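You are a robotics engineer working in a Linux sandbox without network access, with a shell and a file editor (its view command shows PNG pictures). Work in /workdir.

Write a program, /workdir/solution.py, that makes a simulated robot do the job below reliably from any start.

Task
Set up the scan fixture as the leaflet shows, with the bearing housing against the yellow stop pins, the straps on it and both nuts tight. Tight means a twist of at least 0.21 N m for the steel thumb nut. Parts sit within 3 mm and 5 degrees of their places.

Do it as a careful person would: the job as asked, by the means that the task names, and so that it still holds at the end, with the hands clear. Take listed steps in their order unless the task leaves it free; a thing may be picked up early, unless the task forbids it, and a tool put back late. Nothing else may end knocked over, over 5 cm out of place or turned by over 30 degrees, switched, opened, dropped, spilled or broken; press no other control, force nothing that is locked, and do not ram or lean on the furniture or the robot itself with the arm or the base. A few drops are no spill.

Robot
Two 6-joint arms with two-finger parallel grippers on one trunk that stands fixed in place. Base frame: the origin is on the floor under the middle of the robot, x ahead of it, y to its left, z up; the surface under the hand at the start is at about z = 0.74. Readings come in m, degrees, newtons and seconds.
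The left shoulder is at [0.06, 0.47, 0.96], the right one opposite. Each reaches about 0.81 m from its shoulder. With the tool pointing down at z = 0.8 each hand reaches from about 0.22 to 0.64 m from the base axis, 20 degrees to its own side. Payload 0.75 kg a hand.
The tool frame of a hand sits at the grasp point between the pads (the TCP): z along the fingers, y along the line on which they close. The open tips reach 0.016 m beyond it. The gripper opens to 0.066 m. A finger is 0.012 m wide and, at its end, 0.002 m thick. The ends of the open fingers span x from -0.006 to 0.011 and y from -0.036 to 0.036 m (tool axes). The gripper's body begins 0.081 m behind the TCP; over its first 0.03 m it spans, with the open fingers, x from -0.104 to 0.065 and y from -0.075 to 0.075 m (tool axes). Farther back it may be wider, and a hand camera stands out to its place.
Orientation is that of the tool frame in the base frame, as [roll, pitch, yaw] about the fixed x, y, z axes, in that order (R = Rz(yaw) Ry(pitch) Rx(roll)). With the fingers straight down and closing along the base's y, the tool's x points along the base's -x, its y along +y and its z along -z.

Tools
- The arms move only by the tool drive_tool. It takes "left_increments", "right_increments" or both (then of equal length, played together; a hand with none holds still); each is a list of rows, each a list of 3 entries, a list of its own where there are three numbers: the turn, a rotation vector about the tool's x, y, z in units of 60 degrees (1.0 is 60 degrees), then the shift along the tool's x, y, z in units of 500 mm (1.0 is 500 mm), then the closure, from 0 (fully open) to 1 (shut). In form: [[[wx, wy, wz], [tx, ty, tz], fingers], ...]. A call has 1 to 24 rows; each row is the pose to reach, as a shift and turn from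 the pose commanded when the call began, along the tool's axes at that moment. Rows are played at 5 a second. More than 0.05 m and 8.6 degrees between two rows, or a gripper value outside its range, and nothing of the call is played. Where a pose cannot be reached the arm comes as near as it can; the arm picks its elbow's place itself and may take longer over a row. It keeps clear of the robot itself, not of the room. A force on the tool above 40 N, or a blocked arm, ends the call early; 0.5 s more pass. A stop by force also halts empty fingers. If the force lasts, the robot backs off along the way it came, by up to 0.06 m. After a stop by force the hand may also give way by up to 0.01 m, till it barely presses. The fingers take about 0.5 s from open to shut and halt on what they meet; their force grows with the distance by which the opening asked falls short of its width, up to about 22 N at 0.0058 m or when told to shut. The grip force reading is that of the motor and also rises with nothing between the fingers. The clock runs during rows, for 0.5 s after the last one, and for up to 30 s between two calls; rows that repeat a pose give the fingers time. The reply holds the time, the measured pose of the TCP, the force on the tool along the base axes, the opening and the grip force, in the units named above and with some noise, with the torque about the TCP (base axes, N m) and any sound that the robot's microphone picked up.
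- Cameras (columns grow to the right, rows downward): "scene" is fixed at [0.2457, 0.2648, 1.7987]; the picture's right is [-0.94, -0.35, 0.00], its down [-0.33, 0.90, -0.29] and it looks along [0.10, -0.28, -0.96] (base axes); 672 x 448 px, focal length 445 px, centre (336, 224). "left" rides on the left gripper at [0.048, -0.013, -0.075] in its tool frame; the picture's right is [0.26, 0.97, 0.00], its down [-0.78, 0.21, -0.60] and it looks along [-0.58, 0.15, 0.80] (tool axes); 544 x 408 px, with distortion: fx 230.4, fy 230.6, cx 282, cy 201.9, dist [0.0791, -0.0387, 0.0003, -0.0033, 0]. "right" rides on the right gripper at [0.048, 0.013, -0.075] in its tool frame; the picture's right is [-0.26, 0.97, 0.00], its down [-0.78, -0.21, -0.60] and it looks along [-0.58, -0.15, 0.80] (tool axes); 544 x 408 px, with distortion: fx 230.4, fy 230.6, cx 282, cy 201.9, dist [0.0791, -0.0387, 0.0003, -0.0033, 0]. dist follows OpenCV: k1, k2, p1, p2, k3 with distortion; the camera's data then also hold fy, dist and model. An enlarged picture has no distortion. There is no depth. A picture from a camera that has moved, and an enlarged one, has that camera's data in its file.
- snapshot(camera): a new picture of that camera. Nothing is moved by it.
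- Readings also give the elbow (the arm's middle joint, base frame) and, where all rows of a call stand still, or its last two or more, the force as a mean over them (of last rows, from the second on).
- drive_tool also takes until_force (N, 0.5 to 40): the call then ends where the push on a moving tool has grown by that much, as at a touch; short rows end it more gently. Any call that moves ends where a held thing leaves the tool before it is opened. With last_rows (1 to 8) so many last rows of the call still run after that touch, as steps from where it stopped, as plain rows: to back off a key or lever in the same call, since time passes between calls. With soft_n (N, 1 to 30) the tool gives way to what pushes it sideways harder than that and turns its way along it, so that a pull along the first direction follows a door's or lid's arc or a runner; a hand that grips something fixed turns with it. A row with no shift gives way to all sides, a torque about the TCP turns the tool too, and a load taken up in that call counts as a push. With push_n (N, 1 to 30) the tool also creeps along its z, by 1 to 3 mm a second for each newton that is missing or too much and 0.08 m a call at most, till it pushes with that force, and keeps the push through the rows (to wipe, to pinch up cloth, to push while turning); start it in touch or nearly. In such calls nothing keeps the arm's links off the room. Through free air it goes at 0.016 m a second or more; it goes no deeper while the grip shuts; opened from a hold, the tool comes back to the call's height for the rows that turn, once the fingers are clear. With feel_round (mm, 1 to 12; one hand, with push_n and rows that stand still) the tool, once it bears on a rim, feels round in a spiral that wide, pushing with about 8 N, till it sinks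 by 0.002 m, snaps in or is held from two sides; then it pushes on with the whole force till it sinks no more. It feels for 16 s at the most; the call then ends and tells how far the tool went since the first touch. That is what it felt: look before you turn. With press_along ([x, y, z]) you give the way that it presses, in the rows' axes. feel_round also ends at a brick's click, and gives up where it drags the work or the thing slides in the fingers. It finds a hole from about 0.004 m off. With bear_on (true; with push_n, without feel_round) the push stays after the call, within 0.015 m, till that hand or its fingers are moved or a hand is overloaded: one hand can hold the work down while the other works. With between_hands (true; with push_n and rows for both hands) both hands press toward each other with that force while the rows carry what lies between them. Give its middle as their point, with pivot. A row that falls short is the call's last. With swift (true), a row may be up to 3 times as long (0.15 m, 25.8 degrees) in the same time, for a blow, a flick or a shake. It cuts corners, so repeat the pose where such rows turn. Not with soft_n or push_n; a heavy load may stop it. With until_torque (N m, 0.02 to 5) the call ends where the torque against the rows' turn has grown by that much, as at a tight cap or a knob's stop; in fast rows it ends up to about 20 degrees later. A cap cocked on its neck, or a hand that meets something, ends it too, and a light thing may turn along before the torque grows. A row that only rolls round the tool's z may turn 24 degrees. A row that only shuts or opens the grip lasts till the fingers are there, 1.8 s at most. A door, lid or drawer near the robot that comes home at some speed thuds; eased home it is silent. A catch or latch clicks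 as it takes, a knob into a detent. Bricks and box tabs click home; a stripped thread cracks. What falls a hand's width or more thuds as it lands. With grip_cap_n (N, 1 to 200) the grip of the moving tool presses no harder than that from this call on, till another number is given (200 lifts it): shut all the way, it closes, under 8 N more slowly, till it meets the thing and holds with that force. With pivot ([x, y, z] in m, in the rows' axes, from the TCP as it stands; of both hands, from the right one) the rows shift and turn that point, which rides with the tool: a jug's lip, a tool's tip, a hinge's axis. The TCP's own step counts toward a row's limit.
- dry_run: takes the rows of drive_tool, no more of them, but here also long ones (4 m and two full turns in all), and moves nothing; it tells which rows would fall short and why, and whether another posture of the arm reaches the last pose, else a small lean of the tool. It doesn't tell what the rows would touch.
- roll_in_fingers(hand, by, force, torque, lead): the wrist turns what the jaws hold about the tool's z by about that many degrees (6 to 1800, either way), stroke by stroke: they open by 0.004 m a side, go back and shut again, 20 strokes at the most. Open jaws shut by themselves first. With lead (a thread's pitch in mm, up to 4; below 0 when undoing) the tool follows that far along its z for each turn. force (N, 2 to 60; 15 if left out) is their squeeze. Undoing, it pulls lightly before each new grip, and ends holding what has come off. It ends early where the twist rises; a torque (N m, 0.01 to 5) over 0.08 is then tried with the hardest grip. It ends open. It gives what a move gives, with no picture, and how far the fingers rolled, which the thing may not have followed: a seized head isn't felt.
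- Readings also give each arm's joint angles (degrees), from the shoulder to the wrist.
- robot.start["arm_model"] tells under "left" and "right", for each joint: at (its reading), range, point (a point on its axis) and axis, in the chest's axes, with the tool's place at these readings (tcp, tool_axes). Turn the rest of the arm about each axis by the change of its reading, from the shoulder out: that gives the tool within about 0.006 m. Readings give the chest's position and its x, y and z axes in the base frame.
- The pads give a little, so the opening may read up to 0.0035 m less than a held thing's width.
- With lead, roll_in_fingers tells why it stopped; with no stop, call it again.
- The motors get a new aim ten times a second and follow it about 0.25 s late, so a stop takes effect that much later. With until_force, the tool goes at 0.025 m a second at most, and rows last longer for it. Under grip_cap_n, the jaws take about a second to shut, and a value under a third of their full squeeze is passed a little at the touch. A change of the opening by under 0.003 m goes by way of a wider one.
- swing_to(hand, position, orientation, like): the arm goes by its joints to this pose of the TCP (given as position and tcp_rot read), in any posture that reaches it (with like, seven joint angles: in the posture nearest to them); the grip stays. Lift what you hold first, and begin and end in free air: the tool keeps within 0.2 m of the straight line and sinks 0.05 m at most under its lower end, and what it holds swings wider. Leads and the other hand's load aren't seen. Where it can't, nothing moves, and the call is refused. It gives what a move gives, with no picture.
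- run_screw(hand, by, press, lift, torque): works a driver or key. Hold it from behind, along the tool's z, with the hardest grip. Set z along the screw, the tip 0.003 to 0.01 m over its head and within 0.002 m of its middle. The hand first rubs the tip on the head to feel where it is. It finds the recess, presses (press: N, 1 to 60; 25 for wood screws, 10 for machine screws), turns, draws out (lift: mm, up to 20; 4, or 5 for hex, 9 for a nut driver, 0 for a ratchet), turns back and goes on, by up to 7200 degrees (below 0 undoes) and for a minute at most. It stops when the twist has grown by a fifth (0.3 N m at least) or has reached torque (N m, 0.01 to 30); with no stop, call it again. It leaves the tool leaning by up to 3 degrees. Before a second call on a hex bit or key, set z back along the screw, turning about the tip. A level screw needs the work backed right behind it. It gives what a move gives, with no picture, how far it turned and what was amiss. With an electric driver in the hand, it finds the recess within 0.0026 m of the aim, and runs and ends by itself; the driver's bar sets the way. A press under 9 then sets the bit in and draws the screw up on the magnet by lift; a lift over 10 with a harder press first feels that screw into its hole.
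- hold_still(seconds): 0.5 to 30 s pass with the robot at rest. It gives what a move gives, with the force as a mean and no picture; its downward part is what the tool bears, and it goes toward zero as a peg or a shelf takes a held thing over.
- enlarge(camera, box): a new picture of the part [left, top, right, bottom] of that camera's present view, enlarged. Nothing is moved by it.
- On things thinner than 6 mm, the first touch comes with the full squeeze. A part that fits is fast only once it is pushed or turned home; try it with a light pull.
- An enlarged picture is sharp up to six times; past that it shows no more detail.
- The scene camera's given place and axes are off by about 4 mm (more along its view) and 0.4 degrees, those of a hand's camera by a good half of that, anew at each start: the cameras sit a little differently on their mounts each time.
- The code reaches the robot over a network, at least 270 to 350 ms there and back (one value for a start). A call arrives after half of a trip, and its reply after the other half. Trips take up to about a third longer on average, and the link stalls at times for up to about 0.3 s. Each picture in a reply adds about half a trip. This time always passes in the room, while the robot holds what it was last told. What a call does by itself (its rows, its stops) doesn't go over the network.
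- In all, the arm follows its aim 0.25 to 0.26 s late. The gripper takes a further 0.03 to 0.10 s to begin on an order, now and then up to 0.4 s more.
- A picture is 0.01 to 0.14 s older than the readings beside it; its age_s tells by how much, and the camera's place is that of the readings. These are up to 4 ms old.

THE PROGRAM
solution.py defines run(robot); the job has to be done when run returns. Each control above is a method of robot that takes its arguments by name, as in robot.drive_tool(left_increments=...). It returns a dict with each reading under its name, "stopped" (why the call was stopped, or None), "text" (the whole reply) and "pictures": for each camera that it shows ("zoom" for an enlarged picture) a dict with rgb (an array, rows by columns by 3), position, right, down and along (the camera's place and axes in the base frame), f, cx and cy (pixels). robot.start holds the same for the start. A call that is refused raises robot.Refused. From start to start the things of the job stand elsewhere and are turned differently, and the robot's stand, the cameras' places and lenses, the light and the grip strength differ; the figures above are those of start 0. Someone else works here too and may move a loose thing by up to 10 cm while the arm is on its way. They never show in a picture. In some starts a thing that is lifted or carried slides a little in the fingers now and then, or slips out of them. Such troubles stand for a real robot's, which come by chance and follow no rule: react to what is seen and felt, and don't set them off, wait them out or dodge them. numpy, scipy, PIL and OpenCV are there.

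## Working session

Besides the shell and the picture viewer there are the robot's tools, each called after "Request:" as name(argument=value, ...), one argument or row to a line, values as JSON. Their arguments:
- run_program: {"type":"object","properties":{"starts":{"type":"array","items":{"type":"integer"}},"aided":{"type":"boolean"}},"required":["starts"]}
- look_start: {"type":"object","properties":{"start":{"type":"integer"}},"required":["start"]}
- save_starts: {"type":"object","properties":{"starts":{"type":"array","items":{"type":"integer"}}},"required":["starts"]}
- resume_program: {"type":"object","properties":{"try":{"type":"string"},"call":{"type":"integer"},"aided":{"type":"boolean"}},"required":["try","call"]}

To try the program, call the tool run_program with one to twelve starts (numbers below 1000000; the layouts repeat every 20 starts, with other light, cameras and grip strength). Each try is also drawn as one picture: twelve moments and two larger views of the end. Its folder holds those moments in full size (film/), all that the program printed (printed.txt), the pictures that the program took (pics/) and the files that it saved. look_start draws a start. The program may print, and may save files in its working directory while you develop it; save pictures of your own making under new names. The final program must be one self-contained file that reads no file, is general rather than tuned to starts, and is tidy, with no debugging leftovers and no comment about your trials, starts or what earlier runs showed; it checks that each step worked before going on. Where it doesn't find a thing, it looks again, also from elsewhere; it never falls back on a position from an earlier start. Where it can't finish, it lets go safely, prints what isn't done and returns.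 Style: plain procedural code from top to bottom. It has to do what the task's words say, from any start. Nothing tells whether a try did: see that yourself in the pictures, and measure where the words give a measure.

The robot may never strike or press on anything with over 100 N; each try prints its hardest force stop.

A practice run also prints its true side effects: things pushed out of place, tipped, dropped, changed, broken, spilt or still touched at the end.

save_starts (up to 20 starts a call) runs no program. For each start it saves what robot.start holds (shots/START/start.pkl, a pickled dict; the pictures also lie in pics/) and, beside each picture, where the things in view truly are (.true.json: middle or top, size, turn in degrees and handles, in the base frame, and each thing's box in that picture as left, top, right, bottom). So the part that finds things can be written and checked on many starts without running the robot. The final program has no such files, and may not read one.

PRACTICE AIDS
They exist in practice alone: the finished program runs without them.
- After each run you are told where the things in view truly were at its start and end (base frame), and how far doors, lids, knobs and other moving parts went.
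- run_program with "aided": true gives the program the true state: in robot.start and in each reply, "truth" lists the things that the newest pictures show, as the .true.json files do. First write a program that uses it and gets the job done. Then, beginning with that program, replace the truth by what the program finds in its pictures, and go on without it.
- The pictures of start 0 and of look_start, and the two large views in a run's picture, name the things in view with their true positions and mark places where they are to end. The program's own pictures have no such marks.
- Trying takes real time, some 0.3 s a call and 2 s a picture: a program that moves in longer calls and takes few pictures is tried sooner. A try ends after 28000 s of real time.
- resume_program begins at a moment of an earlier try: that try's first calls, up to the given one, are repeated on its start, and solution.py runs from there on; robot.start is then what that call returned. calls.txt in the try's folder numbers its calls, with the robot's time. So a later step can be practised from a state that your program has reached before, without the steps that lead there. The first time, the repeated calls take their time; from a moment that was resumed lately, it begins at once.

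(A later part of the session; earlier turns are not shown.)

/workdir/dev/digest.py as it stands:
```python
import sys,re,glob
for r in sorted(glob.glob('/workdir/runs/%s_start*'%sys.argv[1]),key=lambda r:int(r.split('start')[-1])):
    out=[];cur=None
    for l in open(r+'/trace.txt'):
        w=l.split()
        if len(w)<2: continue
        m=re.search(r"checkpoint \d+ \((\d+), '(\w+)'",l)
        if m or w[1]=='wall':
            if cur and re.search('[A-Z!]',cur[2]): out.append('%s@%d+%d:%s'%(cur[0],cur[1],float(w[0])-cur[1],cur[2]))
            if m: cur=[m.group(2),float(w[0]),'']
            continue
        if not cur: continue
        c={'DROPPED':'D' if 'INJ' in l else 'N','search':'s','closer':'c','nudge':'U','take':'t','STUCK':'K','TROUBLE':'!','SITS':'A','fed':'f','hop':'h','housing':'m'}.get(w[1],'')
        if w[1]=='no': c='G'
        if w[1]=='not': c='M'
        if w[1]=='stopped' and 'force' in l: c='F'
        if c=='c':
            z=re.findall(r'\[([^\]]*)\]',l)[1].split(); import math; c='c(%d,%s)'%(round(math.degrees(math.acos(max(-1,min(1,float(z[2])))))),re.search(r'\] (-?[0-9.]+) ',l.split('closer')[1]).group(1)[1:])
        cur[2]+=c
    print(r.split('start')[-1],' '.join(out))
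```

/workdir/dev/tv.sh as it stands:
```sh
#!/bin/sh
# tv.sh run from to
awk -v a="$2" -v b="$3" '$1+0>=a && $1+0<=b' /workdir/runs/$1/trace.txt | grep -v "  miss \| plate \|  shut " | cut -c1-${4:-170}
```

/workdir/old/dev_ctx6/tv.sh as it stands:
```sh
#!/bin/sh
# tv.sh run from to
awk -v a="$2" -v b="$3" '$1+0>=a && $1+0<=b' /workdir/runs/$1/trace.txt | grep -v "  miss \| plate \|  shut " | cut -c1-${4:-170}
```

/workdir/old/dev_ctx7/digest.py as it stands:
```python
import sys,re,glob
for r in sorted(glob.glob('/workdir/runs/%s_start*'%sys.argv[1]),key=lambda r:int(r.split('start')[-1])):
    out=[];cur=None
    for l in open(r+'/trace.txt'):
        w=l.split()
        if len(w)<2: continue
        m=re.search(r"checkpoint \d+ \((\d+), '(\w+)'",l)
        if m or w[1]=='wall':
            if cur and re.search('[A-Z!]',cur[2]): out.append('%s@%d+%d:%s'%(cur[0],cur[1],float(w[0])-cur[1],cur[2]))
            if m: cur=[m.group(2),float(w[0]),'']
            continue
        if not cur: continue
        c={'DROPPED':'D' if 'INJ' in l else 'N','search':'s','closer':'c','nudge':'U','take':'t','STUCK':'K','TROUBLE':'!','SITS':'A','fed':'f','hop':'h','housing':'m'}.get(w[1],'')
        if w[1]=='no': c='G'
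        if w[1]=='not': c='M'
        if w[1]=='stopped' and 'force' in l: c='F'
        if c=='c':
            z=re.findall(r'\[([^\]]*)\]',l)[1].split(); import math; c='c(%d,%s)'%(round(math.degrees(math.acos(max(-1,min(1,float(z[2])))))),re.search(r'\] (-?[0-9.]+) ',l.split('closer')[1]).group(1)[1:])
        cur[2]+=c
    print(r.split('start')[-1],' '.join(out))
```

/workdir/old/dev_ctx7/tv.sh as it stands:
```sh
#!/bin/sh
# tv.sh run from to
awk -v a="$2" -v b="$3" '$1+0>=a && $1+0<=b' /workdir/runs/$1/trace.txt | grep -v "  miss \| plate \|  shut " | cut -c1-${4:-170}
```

Request:
run_program(
  starts=[100,101,102,103,104,105,106,107,108,109,110,111],
)

```text
start 100: the program ran to its end; ended at 1528 s after 705 calls; force stops 0; side effects: none; picture: runs/022_start100/film.png
truly, at the start (base frame, m): red standoff middle [0.439, 0.291, 0.769], turned -114.0 degrees; rest button middle [0.393, 0.311, 0.762], turned -114.0 degrees; yellow stop pin middle [0.441, -0.216, 0.781], turned -106.0 degrees; red standoff middle [0.42, 0.247, 0.769], turned -114.0 degrees; rest button middle [0.374, 0.267, 0.762], turned -114.0 degrees; yellow stop pin middle [0.427, -0.263, 0.781], turned -106.0 degrees; red standoff middle [0.401, 0.203, 0.769], turned -114.0 degrees; rest button middle [0.355, 0.223, 0.762], turned -114.0 degrees; yellow stop pin middle [0.414, -0.309, 0.781], turned -106.0 degrees; white target post middle [0.393, -0.202, 0.774], turned -106.0 degrees; white target post middle [0.379, -0.249, 0.774], turned -106.0 degrees; white target post middle [0.366, -0.295, 0.774], turned -106.0 degrees; white target post middle [0.352, -0.341, 0.774], turned -106.0 degrees; bearing housing middle [0.596, 0.293, 0.76], turned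 -69.0 degrees; clamp sleeve middle [0.542, -0.216, 0.762], turned -106.0 degrees; green clamp strap middle [0.617, -0.208, 0.745], turned -98.0 degrees
truly, at the end (base frame, m): yellow stop pin middle [0.638, -0.04, 0.776], turned -113.0 degrees; yellow stop pin middle [0.598, 0.081, 0.777], turned -74.0 degrees; red standoff middle [0.598, 0.0, 0.763], turned -136.0 degrees; yellow stop pin middle [0.638, 0.04, 0.776], turned -72.0 degrees; white target post middle [0.638, -0.12, 0.769], turned -155.0 degrees; white target post middle [0.478, -0.12, 0.769], turned -101.0 degrees; white target post middle [0.478, 0.12, 0.769], turned -122.0 degrees; white target post middle [0.638, 0.12, 0.769], turned -98.0 degrees; bearing housing middle [0.558, 0.001, 0.814], turned -90.0 degrees; clamp sleeve middle [0.518, -0.1, 0.778], turned -95.0 degrees; green clamp strap middle [0.518, 0.081, 0.805], turned -90.0 degrees; clamp sleeve middle [0.518, 0.1, 0.778], turned -85.0 degrees; green clamp strap middle [0.519, -0.081, 0.805], turned 90.0 degrees; steel thumb nut middle [0.518, -0.1, 0.818], turned -82.0 degrees; steel thumb nut middle [0.518, 0.1, 0.818], turned -39.0 degrees; long peg block middle [0.396, -0.279, 0.75], turned -106.0 degrees

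start 101: the program ran to its end; ended at 1507 s after 713 calls; force stops 0; side effects: none; picture: runs/022_start101/film.png
truly, at the start (base frame, m): red standoff middle [0.495, 0.336, 0.769], turned -107.0 degrees; rest button middle [0.447, 0.351, 0.762], turned -107.0 degrees; yellow stop pin middle [0.531, -0.216, 0.781], turned -104.0 degrees; red standoff middle [0.48, 0.29, 0.769], turned -107.0 degrees; rest button middle [0.433, 0.305, 0.762], turned -107.0 degrees; yellow stop pin middle [0.52, -0.263, 0.781], turned -104.0 degrees; red standoff middle [0.466, 0.244, 0.769], turned -107.0 degrees; rest button middle [0.418, 0.259, 0.762], turned -107.0 degrees; yellow stop pin middle [0.508, -0.309, 0.781], turned -104.0 degrees; white target post middle [0.483, -0.204, 0.774], turned -104.0 degrees; white target post middle [0.471, -0.25, 0.774], turned -104.0 degrees; white target post middle [0.459, -0.297, 0.774], turned -104.0 degrees; white target post middle [0.448, -0.343, 0.774], turned -104.0 degrees; bearing housing middle [0.643, 0.29, 0.76], turned -82.0 degrees; clamp sleeve middle [0.588, -0.215, 0.762], turned -93.0 degrees; green clamp strap middle [0.652, -0.234, 0.745], turned -105.0 degrees
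truly, at the end (base frame, m): red standoff middle [0.598, 0.0, 0.763], turned -91.0 degrees; yellow stop pin middle [0.638, -0.04, 0.777], turned -116.0 degrees; red standoff middle [0.518, -0.04, 0.763], turned -93.0 degrees; yellow stop pin middle [0.598, 0.081, 0.777], turned -67.0 degrees; red standoff middle [0.518, 0.04, 0.763], turned -92.0 degrees; yellow stop pin middle [0.638, 0.04, 0.776], turned -104.0 degrees; white target post middle [0.638, -0.12, 0.769], turned -135.0 degrees; white target post middle [0.478, -0.12, 0.769], turned -92.0 degrees; white target post middle [0.478, 0.12, 0.769], turned -113.0 degrees; white target post middle [0.638, 0.12, 0.769], turned -89.0 degrees; bearing housing middle [0.558, 0.002, 0.814], turned -90.0 degrees; clamp sleeve middle [0.518, -0.099, 0.778], turned -60.0 degrees; green clamp strap middle [0.517, 0.081, 0.805], turned -92.0 degrees; clamp sleeve middle [0.518, 0.1, 0.778], turned -32.0 degrees; green clamp strap middle [0.519, -0.081, 0.805], turned 90.0 degrees; steel thumb nut middle [0.518, -0.1, 0.818], turned -161.0 degrees

start 102: the program ran to its end; ended at 1713 s after 784 calls; force stops 0; side effects: none; picture: runs/022_start102/film.png
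truly, at the start (base frame, m): red standoff middle [0.408, 0.239, 0.769], turned -105.0 degrees; rest button middle [0.36, 0.251, 0.762], turned -105.0 degrees; yellow stop pin middle [0.395, -0.198, 0.781], turned -72.0 degrees; red standoff middle [0.396, 0.192, 0.769], turned -105.0 degrees; rest button middle [0.348, 0.205, 0.762], turned -105.0 degrees; yellow stop pin middle [0.411, -0.244, 0.781], turned -72.0 degrees; red standoff middle [0.384, 0.146, 0.769], turned -105.0 degrees; rest button middle [0.335, 0.158, 0.762], turned -105.0 degrees; yellow stop pin middle [0.426, -0.289, 0.781], turned -72.0 degrees; white target post middle [0.348, -0.214, 0.774], turned -72.0 degrees; white target post middle [0.363, -0.26, 0.774], turned -72.0 degrees; white target post middle [0.378, -0.305, 0.774], turned -72.0 degrees; white target post middle [0.394, -0.351, 0.774], turned -72.0 degrees; bearing housing middle [0.628, 0.325, 0.76], turned -101.0 degrees; clamp sleeve middle [0.615, -0.2, 0.762], turned -89.0 degrees; green clamp strap middle [0.545, -0.214, 0.745], turned -122.0 degrees
truly, at the end (base frame, m): yellow stop pin middle [0.598, 0.081, 0.777], turned -52.0 degrees; yellow stop pin middle [0.638, 0.04, 0.776], turned -85.0 degrees; yellow stop pin middle [0.638, -0.04, 0.776], turned -111.0 degrees; white target post middle [0.478, -0.119, 0.769], turned -74.0 degrees; white target post middle [0.638, -0.119, 0.769], turned -105.0 degrees; white target post middle [0.478, 0.12, 0.769], turned -50.0 degrees; white target post middle [0.638, 0.12, 0.769], turned 2.0 degrees; bearing housing middle [0.558, 0.002, 0.814], turned -90.0 degrees; clamp sleeve middle [0.519, -0.1, 0.778], turned -76.0 degrees; green clamp strap middle [0.517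, 0.081, 0.805], turned -90.0 degrees; clamp sleeve middle [0.518, 0.1, 0.778], turned -44.0 degrees; green clamp strap middle [0.518, -0.08, 0.805], turned 92.0 degrees; steel thumb nut middle [0.518, -0.1, 0.818], turned -118.0 degrees; steel thumb nut middle [0.518, 0.1, 0.818], turned -70.0 degrees; long peg block middle [0.394, -0.274, 0.75], turned -72.0 degrees; short peg block middle [0.372, 0.199, 0.75], turned -105.0 degrees

start 103: the program ran to its end; ended at 1874 s after 848 calls; force stops 0; side effects: none; picture: runs/022_start103/film.png
truly, at the start (base frame, m): red standoff middle [0.426, 0.177, 0.769], turned -103.0 degrees; rest button middle [0.377, 0.188, 0.762], turned -103.0 degrees; yellow stop pin middle [0.509, -0.244, 0.781], turned -92.0 degrees; red standoff middle [0.415, 0.13, 0.769], turned -103.0 degrees; rest button middle [0.366, 0.141, 0.762], turned -103.0 degrees; yellow stop pin middle [0.507, -0.292, 0.781], turned -92.0 degrees; red standoff middle [0.404, 0.083, 0.769], turned -103.0 degrees; rest button middle [0.355, 0.095, 0.762], turned -103.0 degrees; yellow stop pin middle [0.505, -0.34, 0.781], turned -92.0 degrees; white target post middle [0.459, -0.242, 0.774], turned -92.0 degrees; white target post middle [0.457, -0.29, 0.774], turned -92.0 degrees; white target post middle [0.455, -0.338, 0.774], turned -92.0 degrees; white target post middle [0.453, -0.386, 0.774], turned -92.0 degrees; bearing housing middle [0.602, 0.286, 0.76], turned -77.0 degrees; clamp sleeve middle [0.697, -0.141, 0.762], turned -127.0 degrees; green clamp strap middle [0.705, -0.22, 0.745], turned -106.0 degrees
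truly, at the end (base frame, m): red standoff middle [0.518, -0.04, 0.763], turned -75.0 degrees; yellow stop pin middle [0.639, -0.04, 0.777], turned -113.0 degrees; yellow stop pin middle [0.598, 0.081, 0.777], turned -49.0 degrees; yellow stop pin middle [0.638, 0.04, 0.776], turned -59.0 degrees; white target post middle [0.478, -0.12, 0.769], turned -83.0 degrees; white target post middle [0.638, -0.12, 0.769], turned -116.0 degrees; white target post middle [0.478, 0.12, 0.769], turned -47.0 degrees; white target post middle [0.638, 0.12, 0.769], turned -62.0 degrees; bearing housing middle [0.559, 0.001, 0.814], turned -90.0 degrees; clamp sleeve middle [0.519, -0.1, 0.778], turned -145.0 degrees; green clamp strap middle [0.519, -0.081, 0.805], turned 90.0 degrees; clamp sleeve middle [0.518, 0.1, 0.778], turned -30.0 degrees; green clamp strap middle [0.517, 0.082, 0.805], turned -90.0 degrees; steel thumb nut middle [0.518, 0.1, 0.818], turned 28.0 degrees; steel thumb nut middle [0.518, -0.1, 0.818], turned -63.0 degrees; long peg block middle [0.481, -0.315, 0.75], turned -92.0 degrees

start 104: the program ran to its end; ended at 1587 s after 735 calls; force stops 0; side effects: none; picture: runs/022_start104/film.png
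truly, at the start (base frame, m): red standoff middle [0.421, 0.164, 0.769], turned -127.0 degrees; rest button middle [0.382, 0.194, 0.762], turned -127.0 degrees; yellow stop pin middle [0.397, -0.162, 0.781], turned -80.0 degrees; red standoff middle [0.393, 0.126, 0.769], turned -127.0 degrees; rest button middle [0.353, 0.156, 0.762], turned -127.0 degrees; yellow stop pin middle [0.406, -0.21, 0.781], turned -80.0 degrees; red standoff middle [0.364, 0.087, 0.769], turned -127.0 degrees; rest button middle [0.324, 0.118, 0.762], turned -127.0 degrees; yellow stop pin middle [0.414, -0.257, 0.781], turned -80.0 degrees; white target post middle [0.348, -0.171, 0.774], turned -80.0 degrees; white target post middle [0.357, -0.218, 0.774], turned -80.0 degrees; white target post middle [0.365, -0.266, 0.774], turned -80.0 degrees; white target post middle [0.373, -0.313, 0.774], turned -80.0 degrees; bearing housing middle [0.568, 0.259, 0.76], turned -96.0 degrees; clamp sleeve middle [0.585, -0.205, 0.762], turned -87.0 degrees; green clamp strap middle [0.654, -0.208, 0.745], turned -96.0 degrees
truly, at the end (base frame, m): yellow stop pin middle [0.638, 0.04, 0.776], turned -55.0 degrees; red standoff middle [0.518, -0.04, 0.763], turned -175.0 degrees; yellow stop pin middle [0.639, -0.04, 0.777], turned -45.0 degrees; red standoff middle [0.598, 0.0, 0.763], turned 175.0 degrees; yellow stop pin middle [0.598, 0.081, 0.777], turned -50.0 degrees; white target post middle [0.638, 0.12, 0.769], turned -45.0 degrees; white target post middle [0.478, 0.12, 0.769], turned -77.0 degrees; white target post middle [0.638, -0.12, 0.769], turned -43.0 degrees; white target post middle [0.478, -0.12, 0.769], turned -67.0 degrees; bearing housing middle [0.559, 0.002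, 0.814], turned -90.0 degrees; clamp sleeve middle [0.518, -0.1, 0.778], turned -75.0 degrees; green clamp strap middle [0.517, -0.081, 0.805], turned 90.0 degrees; clamp sleeve middle [0.518, 0.1, 0.778], turned -68.0 degrees; green clamp strap middle [0.518, 0.081, 0.805], turned -90.0 degrees; steel thumb nut middle [0.518, 0.1, 0.818], turned -43.0 degrees; steel thumb nut middle [0.518, -0.1, 0.818], turned -67.0 degrees

start 105: the program ran to its end; ended at 1559 s after 736 calls; force stops 0; side effects: none; picture: runs/022_start105/film.png
truly, at the start (base frame, m): red standoff middle [0.426, 0.194, 0.769], turned -103.0 degrees; rest button middle [0.377, 0.205, 0.762], turned -103.0 degrees; yellow stop pin middle [0.444, -0.238, 0.781], turned -76.0 degrees; red standoff middle [0.415, 0.147, 0.769], turned -103.0 degrees; rest button middle [0.367, 0.158, 0.762], turned -103.0 degrees; yellow stop pin middle [0.455, -0.285, 0.781], turned -76.0 degrees; red standoff middle [0.405, 0.1, 0.769], turned -103.0 degrees; rest button middle [0.356, 0.111, 0.762], turned -103.0 degrees; yellow stop pin middle [0.467, -0.331, 0.781], turned -76.0 degrees; white target post middle [0.396, -0.25, 0.774], turned -76.0 degrees; white target post middle [0.407, -0.296, 0.774], turned -76.0 degrees; white target post middle [0.418, -0.343, 0.774], turned -76.0 degrees; white target post middle [0.429, -0.39, 0.774], turned -76.0 degrees; bearing housing middle [0.624, 0.307, 0.76], turned -58.0 degrees; clamp sleeve middle [0.549, -0.184, 0.762], turned -75.0 degrees; green clamp strap middle [0.671, -0.197, 0.745], turned -125.0 degrees
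truly, at the end (base frame, m): yellow stop pin middle [0.638, -0.04, 0.777], turned -41.0 degrees; yellow stop pin middle [0.638, 0.04, 0.776], turned -82.0 degrees; yellow stop pin middle [0.598, 0.081, 0.777], turned -37.0 degrees; white target post middle [0.638, -0.12, 0.769], turned -39.0 degrees; white target post middle [0.478, -0.12, 0.769], turned -63.0 degrees; white target post middle [0.478, 0.12, 0.769], turned -51.0 degrees; white target post middle [0.638, 0.12, 0.769], turned -6.0 degrees; bearing housing middle [0.558, 0.002, 0.814], turned -90.0 degrees; clamp sleeve middle [0.518, 0.1, 0.778], turned -32.0 degrees; green clamp strap middle [0.518, -0.081, 0.805], turned 90.0 degrees; clamp sleeve middle [0.518, -0.1, 0.778], turned -48.0 degrees; green clamp strap middle [0.518, 0.081, 0.805], turned -90.0 degrees; steel thumb nut middle [0.518, 0.1, 0.818], turned -63.0 degrees; steel thumb nut middle [0.518, -0.1, 0.818], turned -103.0 degrees; long peg block middle [0.437, -0.314, 0.75], turned -76.0 degrees; short peg block middle [0.391, 0.152, 0.75], turned -103.0 degrees

start 106: the program ran to its end; ended at 1582 s after 737 calls; force stops 0; side effects: none; picture: runs/022_start106/film.png
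truly, at the start (base frame, m): red standoff middle [0.459, 0.325, 0.769], turned -58.0 degrees; rest button middle [0.417, 0.298, 0.762], turned -58.0 degrees; yellow stop pin middle [0.444, -0.223, 0.781], turned -76.0 degrees; red standoff middle [0.484, 0.284, 0.769], turned -58.0 degrees; rest button middle [0.442, 0.257, 0.762], turned -58.0 degrees; yellow stop pin middle [0.455, -0.27, 0.781], turned -76.0 degrees; red standoff middle [0.51, 0.243, 0.769], turned -58.0 degrees; rest button middle [0.467, 0.217, 0.762], turned -58.0 degrees; yellow stop pin middle [0.467, -0.316, 0.781], turned -76.0 degrees; white target post middle [0.395, -0.235, 0.774], turned -76.0 degrees; white target post middle [0.407, -0.282, 0.774], turned -76.0 degrees; white target post middle [0.418, -0.328, 0.774], turned -76.0 degrees; white target post middle [0.43, -0.375, 0.774], turned -76.0 degrees; bearing housing middle [0.643, 0.239, 0.76], turned -88.0 degrees; clamp sleeve middle [0.606, -0.183, 0.762], turned -97.0 degrees; green clamp strap middle [0.676, -0.212, 0.745], turned -112.0 degrees
truly, at the end (base frame, m): red standoff middle [0.598, 0.0, 0.763], turned -42.0 degrees; yellow stop pin middle [0.638, -0.04, 0.776], turned -42.0 degrees; yellow stop pin middle [0.638, 0.04, 0.777], turned -52.0 degrees; yellow stop pin middle [0.598, 0.081, 0.777], turned -37.0 degrees; white target post middle [0.638, 0.12, 0.769], turned -108.0 degrees; white target post middle [0.478, -0.12, 0.769], turned -64.0 degrees; white target post middle [0.638, -0.119, 0.769], turned -106.0 degrees; white target post middle [0.478, 0.121, 0.769], turned -76.0 degrees; bearing housing middle [0.558, 0.001, 0.814], turned -91.0 degrees; clamp sleeve middle [0.518, -0.099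, 0.778], turned -86.0 degrees; green clamp strap middle [0.517, 0.081, 0.805], turned -92.0 degrees; clamp sleeve middle [0.518, 0.1, 0.778], turned -62.0 degrees; green clamp strap middle [0.518, -0.081, 0.805], turned 90.0 degrees; steel thumb nut middle [0.518, 0.1, 0.818], turned -69.0 degrees; steel thumb nut middle [0.518, -0.1, 0.818], turned -51.0 degrees; long peg block middle [0.437, -0.299, 0.75], turned -76.0 degrees

start 107: the program ran to its end; ended at 1483 s after 715 calls; force stops 0; side effects: none; picture: runs/022_start107/film.png
truly, at the start (base frame, m): red standoff middle [0.437, 0.284, 0.769], turned -86.0 degrees; rest button middle [0.387, 0.28, 0.762], turned -86.0 degrees; yellow stop pin middle [0.428, -0.171, 0.781], turned -120.0 degrees; red standoff middle [0.44, 0.236, 0.769], turned -86.0 degrees; rest button middle [0.39, 0.233, 0.762], turned -86.0 degrees; yellow stop pin middle [0.404, -0.213, 0.781], turned -120.0 degrees; red standoff middle [0.443, 0.188, 0.769], turned -86.0 degrees; rest button middle [0.393, 0.185, 0.762], turned -86.0 degrees; yellow stop pin middle [0.38, -0.255, 0.781], turned -120.0 degrees; white target post middle [0.385, -0.147, 0.774], turned -120.0 degrees; white target post middle [0.361, -0.188, 0.774], turned -120.0 degrees; white target post middle [0.337, -0.23, 0.774], turned -120.0 degrees; white target post middle [0.313, -0.272, 0.774], turned -120.0 degrees; bearing housing middle [0.622, 0.288, 0.76], turned -103.0 degrees; clamp sleeve middle [0.585, -0.221, 0.762], turned -61.0 degrees; green clamp strap middle [0.651, -0.234, 0.745], turned -117.0 degrees
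truly, at the end (base frame, m): red standoff middle [0.518, 0.04, 0.763], turned -53.0 degrees; yellow stop pin middle [0.639, 0.04, 0.777], turned -101.0 degrees; yellow stop pin middle [0.598, 0.08, 0.777], turned -95.0 degrees; red standoff middle [0.518, -0.04, 0.763], turned -57.0 degrees; white target post middle [0.385, -0.147, 0.774], turned -120.0 degrees; white target post middle [0.361, -0.188, 0.774], turned -120.0 degrees; white target post middle [0.337, -0.23, 0.774], turned -120.0 degrees; white target post middle [0.313, -0.272, 0.774], turned -120.0 degrees; bearing housing middle [0.559, 0.001, 0.814], turned -90.0 degrees; clamp sleeve middle [0.518, -0.1, 0.778], turned -48.0 degrees; green clamp strap middle [0.518, 0.081, 0.805], turned -90.0 degrees; clamp sleeve middle [0.518, 0.1, 0.778], turned -59.0 degrees; green clamp strap middle [0.519, -0.118, 0.805], turned -88.0 degrees; steel thumb nut middle [0.518, -0.1, 0.818], turned -85.0 degrees; steel thumb nut middle [0.518, 0.1, 0.818], turned -69.0 degrees; long peg block middle [0.37, -0.222, 0.75], turned -120.0 degrees
TROUBLE the strap has turned under its nut

start 108: the program ran to its end; ended at 1401 s after 607 calls; force stops 3, the hardest at 40 N; side effects: none; picture: runs/022_start108/film.png
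truly, at the start (base frame, m): red standoff middle [0.527, 0.332, 0.769], turned -95.0 degrees; rest button middle [0.478, 0.336, 0.762], turned -95.0 degrees; yellow stop pin middle [0.428, -0.198, 0.781], turned -86.0 degrees; red standoff middle [0.523, 0.284, 0.769], turned -95.0 degrees; rest button middle [0.473, 0.288, 0.762], turned -95.0 degrees; yellow stop pin middle [0.431, -0.246, 0.781], turned -86.0 degrees; red standoff middle [0.519, 0.236, 0.769], turned -95.0 degrees; rest button middle [0.469, 0.24, 0.762], turned -95.0 degrees; yellow stop pin middle [0.435, -0.294, 0.781], turned -86.0 degrees; white target post middle [0.378, -0.202, 0.774], turned -86.0 degrees; white target post middle [0.381, -0.249, 0.774], turned -86.0 degrees; white target post middle [0.385, -0.297, 0.774], turned -86.0 degrees; white target post middle [0.388, -0.345, 0.774], turned -86.0 degrees; bearing housing middle [0.653, 0.246, 0.76], turned -90.0 degrees; clamp sleeve middle [0.579, -0.186, 0.762], turned -62.0 degrees; green clamp strap middle [0.584, -0.273, 0.745], turned -84.0 degrees
truly, at the end (base frame, m): red standoff middle [0.518, 0.04, 0.763], turned -92.0 degrees; yellow stop pin middle [0.638, -0.04, 0.777], turned -118.0 degrees; yellow stop pin middle [0.598, 0.081, 0.777], turned -56.0 degrees; yellow stop pin middle [0.638, 0.04, 0.776], turned -53.0 degrees; white target post middle [0.378, -0.202, 0.774], turned -86.0 degrees; white target post middle [0.381, -0.249, 0.774], turned -86.0 degrees; white target post middle [0.385, -0.297, 0.774], turned -86.0 degrees; white target post middle [0.388, -0.345, 0.774], turned -86.0 degrees; bearing housing middle [0.558, 0.001, 0.814], turned -90.0 degrees; clamp sleeve middle [0.518, -0.1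, 0.778], turned -59.0 degrees; green clamp strap middle [0.518, 0.081, 0.805], turned -90.0 degrees; clamp sleeve middle [0.518, 0.1, 0.778], turned -26.0 degrees; green clamp strap middle [0.518, -0.081, 0.805], turned 91.0 degrees; steel thumb nut middle [0.293, 0.232, 0.754], turned -79.0 degrees; steel thumb nut middle [0.56, -0.436, 0.748], turned -79.0 degrees; long peg block middle [0.408, -0.272, 0.75], turned -86.0 degrees
TROUBLE the nut does not screw down tight

start 109: the program ran to its end; ended at 1438 s after 699 calls; force stops 0; side effects: none; picture: runs/022_start109/film.png
truly, at the start (base frame, m): red standoff middle [0.482, 0.305, 0.769], turned -89.0 degrees; rest button middle [0.432, 0.304, 0.762], turned -89.0 degrees; yellow stop pin middle [0.407, -0.173, 0.781], turned -77.0 degrees; red standoff middle [0.484, 0.257, 0.769], turned -89.0 degrees; rest button middle [0.434, 0.256, 0.762], turned -89.0 degrees; yellow stop pin middle [0.418, -0.22, 0.781], turned -77.0 degrees; red standoff middle [0.485, 0.209, 0.769], turned -89.0 degrees; rest button middle [0.435, 0.208, 0.762], turned -89.0 degrees; yellow stop pin middle [0.429, -0.267, 0.781], turned -77.0 degrees; white target post middle [0.358, -0.184, 0.774], turned -77.0 degrees; white target post middle [0.369, -0.231, 0.774], turned -77.0 degrees; white target post middle [0.38, -0.278, 0.774], turned -77.0 degrees; white target post middle [0.391, -0.325, 0.774], turned -77.0 degrees; bearing housing middle [0.64, 0.31, 0.76], turned -97.0 degrees; clamp sleeve middle [0.495, -0.218, 0.762], turned -75.0 degrees; green clamp strap middle [0.626, -0.207, 0.745], turned -71.0 degrees
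truly, at the end (base frame, m): yellow stop pin middle [0.638, 0.04, 0.776], turned -61.0 degrees; red standoff middle [0.598, 0.0, 0.763], turned -112.0 degrees; yellow stop pin middle [0.638, -0.04, 0.776], turned -47.0 degrees; yellow stop pin middle [0.598, 0.081, 0.777], turned -45.0 degrees; white target post middle [0.638, 0.12, 0.769], turned -63.0 degrees; white target post middle [0.478, -0.12, 0.769], turned -74.0 degrees; white target post middle [0.638, -0.12, 0.769], turned -116.0 degrees; white target post middle [0.478, 0.12, 0.769], turned -86.0 degrees; bearing housing middle [0.558, 0.002, 0.814], turned -90.0 degrees; clamp sleeve middle [0.519, 0.1, 0.778], turned -31.0 degrees; green clamp strap middle [0.517, -0.082, 0.805], turned 90.0 degrees; clamp sleeve middle [0.518, -0.1, 0.778], turned -82.0 degrees; green clamp strap middle [0.518, 0.081, 0.805], turned -91.0 degrees; steel thumb nut middle [0.518, 0.1, 0.818], turned -60.0 degrees; steel thumb nut middle [0.518, -0.1, 0.818], turned -89.0 degrees; long peg block middle [0.399, -0.249, 0.75], turned -77.0 degrees

start 110: the program ran to its end; ended at 1499 s after 716 calls; force stops 0; side effects: none; picture: runs/022_start110/film.png
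truly, at the start (base frame, m): red standoff middle [0.493, 0.307, 0.769], turned -92.0 degrees; rest button middle [0.443, 0.309, 0.762], turned -92.0 degrees; yellow stop pin middle [0.416, -0.175, 0.781], turned -106.0 degrees; red standoff middle [0.491, 0.259, 0.769], turned -92.0 degrees; rest button middle [0.441, 0.261, 0.762], turned -92.0 degrees; yellow stop pin middle [0.403, -0.221, 0.781], turned -106.0 degrees; red standoff middle [0.489, 0.211, 0.769], turned -92.0 degrees; rest button middle [0.439, 0.213, 0.762], turned -92.0 degrees; yellow stop pin middle [0.39, -0.267, 0.781], turned -106.0 degrees; white target post middle [0.368, -0.161, 0.774], turned -106.0 degrees; white target post middle [0.355, -0.207, 0.774], turned -106.0 degrees; white target post middle [0.342, -0.254, 0.774], turned -106.0 degrees; white target post middle [0.328, -0.3, 0.774], turned -106.0 degrees; bearing housing middle [0.637, 0.282, 0.76], turned -86.0 degrees; clamp sleeve middle [0.609, -0.214, 0.762], turned -92.0 degrees; green clamp strap middle [0.68, -0.217, 0.745], turned -105.0 degrees
truly, at the end (base frame, m): yellow stop pin middle [0.638, -0.04, 0.776], turned -140.0 degrees; yellow stop pin middle [0.598, 0.081, 0.777], turned -73.0 degrees; yellow stop pin middle [0.638, 0.04, 0.776], turned -121.0 degrees; white target post middle [0.638, 0.12, 0.769], turned -73.0 degrees; white target post middle [0.638, -0.12, 0.769], turned -157.0 degrees; white target post middle [0.478, -0.12, 0.769], turned -104.0 degrees; white target post middle [0.478, 0.12, 0.769], turned -133.0 degrees; bearing housing middle [0.558, 0.002, 0.814], turned -90.0 degrees; clamp sleeve middle [0.518, -0.1, 0.778], turned -78.0 degrees; green clamp strap middle [0.518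, 0.081, 0.805], turned -91.0 degrees; clamp sleeve middle [0.518, 0.099, 0.778], turned -51.0 degrees; green clamp strap middle [0.517, -0.082, 0.805], turned 92.0 degrees; steel thumb nut middle [0.518, 0.1, 0.818], turned -57.0 degrees; steel thumb nut middle [0.518, -0.1, 0.818], turned -97.0 degrees; long peg block middle [0.372, -0.237, 0.75], turned -106.0 degrees; short peg block middle [0.466, 0.26, 0.75], turned -93.0 degrees

start 111: the program ran to its end; ended at 1556 s after 695 calls; force stops 0; side effects: none; picture: runs/022_start111/film.png
truly, at the start (base frame, m): red standoff middle [0.469, 0.328, 0.769], turned -92.0 degrees; rest button middle [0.419, 0.33, 0.762], turned -92.0 degrees; yellow stop pin middle [0.402, -0.082, 0.781], turned -79.0 degrees; red standoff middle [0.468, 0.28, 0.769], turned -92.0 degrees; rest button middle [0.418, 0.282, 0.762], turned -92.0 degrees; yellow stop pin middle [0.411, -0.129, 0.781], turned -79.0 degrees; red standoff middle [0.466, 0.232, 0.769], turned -92.0 degrees; rest button middle [0.416, 0.234, 0.762], turned -92.0 degrees; yellow stop pin middle [0.42, -0.177, 0.781], turned -79.0 degrees; white target post middle [0.353, -0.092, 0.774], turned -79.0 degrees; white target post middle [0.362, -0.139, 0.774], turned -79.0 degrees; white target post middle [0.371, -0.186, 0.774], turned -79.0 degrees; white target post middle [0.381, -0.233, 0.774], turned -79.0 degrees; bearing housing middle [0.614, 0.302, 0.76], turned -81.0 degrees; clamp sleeve middle [0.553, -0.173, 0.762], turned -94.0 degrees; green clamp strap middle [0.684, -0.227, 0.745], turned -102.0 degrees
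truly, at the end (base frame, m): yellow stop pin middle [0.638, 0.04, 0.776], turned -37.0 degrees; yellow stop pin middle [0.598, 0.081, 0.777], turned -54.0 degrees; yellow stop pin middle [0.638, -0.04, 0.776], turned -112.0 degrees; white target post middle [0.638, 0.12, 0.769], turned -47.0 degrees; white target post middle [0.478, 0.12, 0.769], turned -65.0 degrees; white target post middle [0.478, -0.12, 0.769], turned -81.0 degrees; white target post middle [0.638, -0.12, 0.769], turned -123.0 degrees; bearing housing middle [0.558, 0.002, 0.814], turned -90.0 degrees; clamp sleeve middle [0.518, 0.1, 0.778], turned -73.0 degrees; green clamp strap middle [0.517, 0.081, 0.805], turned -92.0 degrees; clamp sleeve middle [0.519, -0.1, 0.778], turned -82.0 degrees; green clamp strap middle [0.518, -0.08, 0.805], turned 90.0 degrees; steel thumb nut middle [0.518, 0.1, 0.818], turned -92.0 degrees; steel thumb nut middle [0.518, -0.1, 0.818], turned -48.0 degrees; short peg block middle [0.442, 0.282, 0.75], turned -92.0 degrees; long peg block middle [0.391, -0.158, 0.75], turned -79.0 degrees
```

```bash
cd /workdir; python dev/digest.py 022 | cut -c1-400; grep -n "checkpoint" runs/022_start107/trace.txt | tail -8; grep -n "checkpoint" runs/022_start108/trace.txt | tail -6
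```

```text
100 tighten@880+203:A tighten@1117+227:A
101 tighten@860+216:A
102 tighten@939+230:A tighten@1259+215:A
103 strap@884+92:tAtf nut@976+160:ttNsc(0,.78)tf tighten@1137+205:A nut@1342+108:tNsc(0,.78)tf tighten@1451+208:A
104 tighten@898+219:A tighten@1155+243:A
105 tighten@850+218:A
106 nut@826+131:tMsc(0,.81)tf tighten@958+211:A tighten@1211+201:A
107 tighten@977+215:A tighten@1225+257:A!
108 housing@582+252:tNsc(0,.73)thhhhhhhmhhhhmhhm strap@834+153:tMsc(0,.88)tf strap@988+171:tKsc(0,.83)tf tighten@1227+173:FFFA!
109 tighten@816+218:A
110 tighten@895+199:A
111 strap@675+161:tKsc(0,.82)tf nut@837+126:Msc(8,.75)ttf tighten@964+199:A tighten@1202+205:A
216: 615.8 == checkpoint 10 (10, 'sleeve') call 329
229: 651.2 == checkpoint 11 (11, 'housing') call 346
258: 755.4 == checkpoint 12 (12, 'strap') call 386
277: 828.5 == checkpoint 13 (13, 'strap') call 418
298: 910.3 == checkpoint 14 (14, 'nut') call 450
321: 977.0 == checkpoint 15 (14, 'tighten') call 484
374:1192.8 == checkpoint 16 (15, 'nut') call 578
386:1225.7 == checkpoint 17 (15, 'tighten') call 595
205: 582.7 == checkpoint 11 (11, 'housing') call 298
212: 607.5 == checkpoint 12 ('housing', 'dropped') call 308
256: 834.8 == checkpoint 13 (12, 'strap') call 383
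280: 988.6 == checkpoint 14 (13, 'strap') call 434
306:1159.7 == checkpoint 15 (14, 'nut') call 486
329:1227.4 == checkpoint 16 (14, 'tighten') call 520
```

```bash
cd /workdir; dev/tv.sh 022_start107 1192 1490 220
```

```text
1192.8    SITS AGAIN [ 0.24 -0.12  0.97] [ 0.41 -1.21 -0.13] 0.59
1192.8    strap 0.0 
1192.8 == checkpoint 16 (15, 'nut') call 578
1202.4 take right nut lean 3 at [ 497.41 -326.21  739.98] moved [ 0.48 -0.2  -0.  ] 0.9
1212.1    in hand [-0.25 -0.32 -0.14] [-0.01  0.29 -0.  ] 0.92
1220.9    fed [-0.65 -0.81 -6.85] [11.4, 9.0, 8.0]
1220.9    in hand [ 0.14  0.2  -0.34] [-0.01  0.21  0.  ] 0.88
1220.9    held off [0.87 1.01 0.34]
1225.7    sits [-0.12 -0.1   0.46] [-0.19 -0.15  0.  ] 0.92
1225.7 == checkpoint 17 (15, 'tighten') call 595
1251.2    stroke 148 0.12 0.0247 [-1.54 -2.94 15.52]
1271.9    stroke 148 0.13 0.0274 [-0.23  0.79 22.47]
1289.8    stroke 148 0.08 0.0266 [-0.48 -0.26 21.65]
1315.1    stroke 149 0.07 0.0264 [-0.45  0.5  24.97]
1339.4    stroke 149 0.09 0.027 [-0.62  0.01 21.24]
1359.6    stroke 148 0.06 0.0266 [ 0.22  1.7  20.86]
1385.0    stroke 148 0.06 0.0271 [-0.78 -0.96 19.94]
1405.8 stopped right stopped in row 12 (right hand): the torque grew by the amount asked; the commanded pose is now the measured one
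1405.8    stroke 9 -0.26 0.0267 [-0.26  0.24 23.64]
1423.1    bite [0.   0.24 0.33 0.36 0.5 ] [-6.91 -0.34 23.92] [-0.6, -0.2, 0.3] 
1443.3    bite [0.   0.09 0.21 0.2  0.07] [-7.48 -0.49 26.92] [-14.1, -9.7, -0.7] 
1457.4    bite [0.   0.29 0.27 0.21 0.43 0.56] [-7.12 -0.25 23.95] [-0.7, -1.2, 2.1] 
1463.0    sits [-0.29 -0.21  0.18] [-0.1  -0.15  0.  ] 0.94
1463.0    sits [-0.04 -0.32  0.08] [0.08 0.02 9.68] 0.22
1477.3    SITS AGAIN [ 0.28  0.59 -0.02] [ 0.88  0.66 12.2 ] 0.25
1477.3    strap 12.19078513834286 
1477.3 TROUBLE the strap has turned under its nut
1482.8 wall 1382.5158941745758 cpu 71.037211109
```

```bash
cd /workdir; dev/tv.sh 022_start108 988 1410 220
```

```text
 988.6    sits [ 0.17 -0.07  1.04] [ 0.71 -0.07 -0.07] 0.88
 988.6 == checkpoint 14 (13, 'strap') call 434
1007.0 take right strap lean 33 at [ 701.42 -319.71  739.97] moved [-0.6   0.75 -0.23] 0.78
1023.2    in hand [-1.22 -0.56 -1.6 ] [ 0.01 -0.14 -1.34] 0.45
1023.2    in hand [-1.87 -0.38 -1.36] [ -0.01  -1.53 -11.79] 0.7
1023.2    in hand [-1.88 -0.34 -1.35] [ -0.01  -1.56 -11.71] 0.71
1023.2    in hand [-0.86 -0.52 -1.8 ] [  0.03  -0.66 -12.55] 0.73
1023.2 STUCK the strap has turned in the fingers
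1044.1 found strap [341.33  41.52 740.  ] 0.85
1060.0 search strap [341.14  41.43 761.  ] [341.6   41.61 740.52] 0.8
1096.8    closer [341.57  41.59 740.35] [-0.03  0.01  1.  ] 0.83 
1128.9 take right strap lean 2 at [341.57  41.59 740.35] moved [-0.1   0.26  0.1 ] 0.78
1142.4    in hand [ 1.23 -1.37  0.17] [-0.01 -0.18  0.69] 0.82
1152.2    fed [-0.31 -0.24 -9.23] [6.1, 5.4, 0.2]
1154.8    pressed [0.66 0.8  0.65] [-8.9, -7.7, 6.4]
1154.8    in hand [ 0.6  -0.08 -0.78] [ 0.   -0.51 -0.94] 0.72
1154.8    held off [ 0.61 -0.13  1.18]
1159.7    sits [ 0.55 -0.05 -0.9 ] [-0.07  0.4  -0.14] 0.76
1159.7 == checkpoint 15 (14, 'nut') call 486
1167.8 take right nut lean 0 at [ 523.74 -254.11  739.99] moved [-0.84  0.41  0.02] 0.83
1181.3    in hand [0.39 0.06 0.01] [-0.01  0.23 -0.  ] 0.93
1185.2    pressed [1.71 0.91 0.39] [4.4, 6.9, 6.7]
1189.5    sits [2.12 1.   0.02] [-0.  0. -0.] 0.85
1199.6 take left nut lean 3 at [382.12   1.   740.02] moved [-0.27  0.72 -0.01] 0.91
1215.2    in hand [-1.36  0.36 -0.83] [0.01 0.37 0.  ] 0.93
1222.7    fed [-0.15  0.64 -6.08] [-2.6, 2.1, 0.7]
1222.7    in hand [-0.12  0.3   0.15] [ 0.01  0.17 -0.  ] 0.94
1222.7    held off [0.95 2.27 0.5 ]
1227.4    sits [-0.28  0.12  0.42] [ 0.06 -0.13 -0.  ] 0.94
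1227.4 == checkpoint 16 (14, 'tighten') call 520
1244.7    stroke -149 0.11 0.0264 [-2.17 -1.5  30.18]
1267.3 stopped left stopped in row 3 (left hand): the held thing left the tool; the commanded pose is now the measured one
1284.5    bite [0.] [-4.7   0.89 31.59] [-13.2, 11.2, 18.3] 
1304.3 stopped left stopped in row 5 (left hand): the force on the tool passed its limit at 40 N (the readings are from after the stop); the commanded pose is now the measured one
1307.8 stopped left stopped in row 14 (left hand): the force on the tool passed its limit at 40 N (the readings are from after the stop); the commanded pose is now the measured one
1317.4    bite [0.] [ 1.58  0.25 25.53] [12.5, -10.7, 0.0] 
1343.7 stopped left stopped in row 5 (left hand): the force on the tool passed its limit at 40 N (the readings are from after the stop); the commanded pose is now the measured one
1353.1    bite [0.] [ 0.56  0.31 25.63] [11.5, -9.8, 0.3] 
1377.3    sits [ 0.74  0.1  -0.53] [ 0.09  0.45 -0.  ] 0.29
1395.9    SITS AGAIN [-2.01 -0.4  -4.23] [ 0.85 -2.58  0.  ] 0.34
1395.9 TROUBLE the nut does not screw down tight
1400.7 wall 1303.2598750591278 cpu 209.576256021
```

```bash
cd /workdir; dev/tv.sh 022_start100 860 1090 220
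```

```text
 869.6    in hand [-0.09 -0.2   0.03] [0.01 0.11 0.  ] 0.76
 876.0    fed [-0.85  0.26 -6.03] [-1.7, 1.0, 1.7]
 876.0    in hand [-0.32  0.11 -0.02] [ 0.01  0.13 -0.  ] 0.88
 876.0    held off [1.17 2.16 0.38]
 880.7    sits [-0.24  0.35  0.34] [ 0.06 -0.26  0.  ] 0.85
 880.7 == checkpoint 15 (14, 'tighten') call 421
 901.2    stroke -149 0.12 0.0262 [ 0.19  1.22 21.44]
 924.2    stroke -148 0.11 0.0265 [ 0.64  1.08 22.73]
 943.7    stroke -149 0.1 0.0264 [ 0.08  1.13 22.02]
 961.7    stroke -148 0.11 0.0265 [ 1.15  1.29 21.92]
 980.9    stroke -148 0.12 0.0266 [ 0.75  1.18 21.11]
1002.2    stroke -148 0.1 0.0264 [ 1.87  1.34 23.46]
1023.5    stroke -148 0.12 0.0266 [ 0.19  1.22 22.23]
1039.9 stopped left stopped in row 10 (left hand): the torque grew by the amount asked; the commanded pose is now the measured one
1039.9    stroke 15 -0.38 0.0268 [ 0.03  0.11 22.85]
1052.0    bite [0.   0.36 0.55] [-6.53 -0.55 23.5 ] [5.2, -4.2, 4.9] 
1064.7    bite [0.   0.36 0.25 0.57] [-6.68 -0.56 22.8 ] [-3.9, 2.8, 2.2] 
1070.3    sits [0.25 0.14 1.1 ] [ 0.    0.19 -0.  ] 0.89
1070.3    sits [ 0.92 -0.11  0.56] [ 0.16 -0.45 -0.28] 0.45
1084.3    SITS AGAIN [0.65 0.11 0.44] [ 0.41 -2.79  0.16] 0.67
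1084.3    strap 0.0 
1084.3 == checkpoint 16 (15, 'nut') call 504
```

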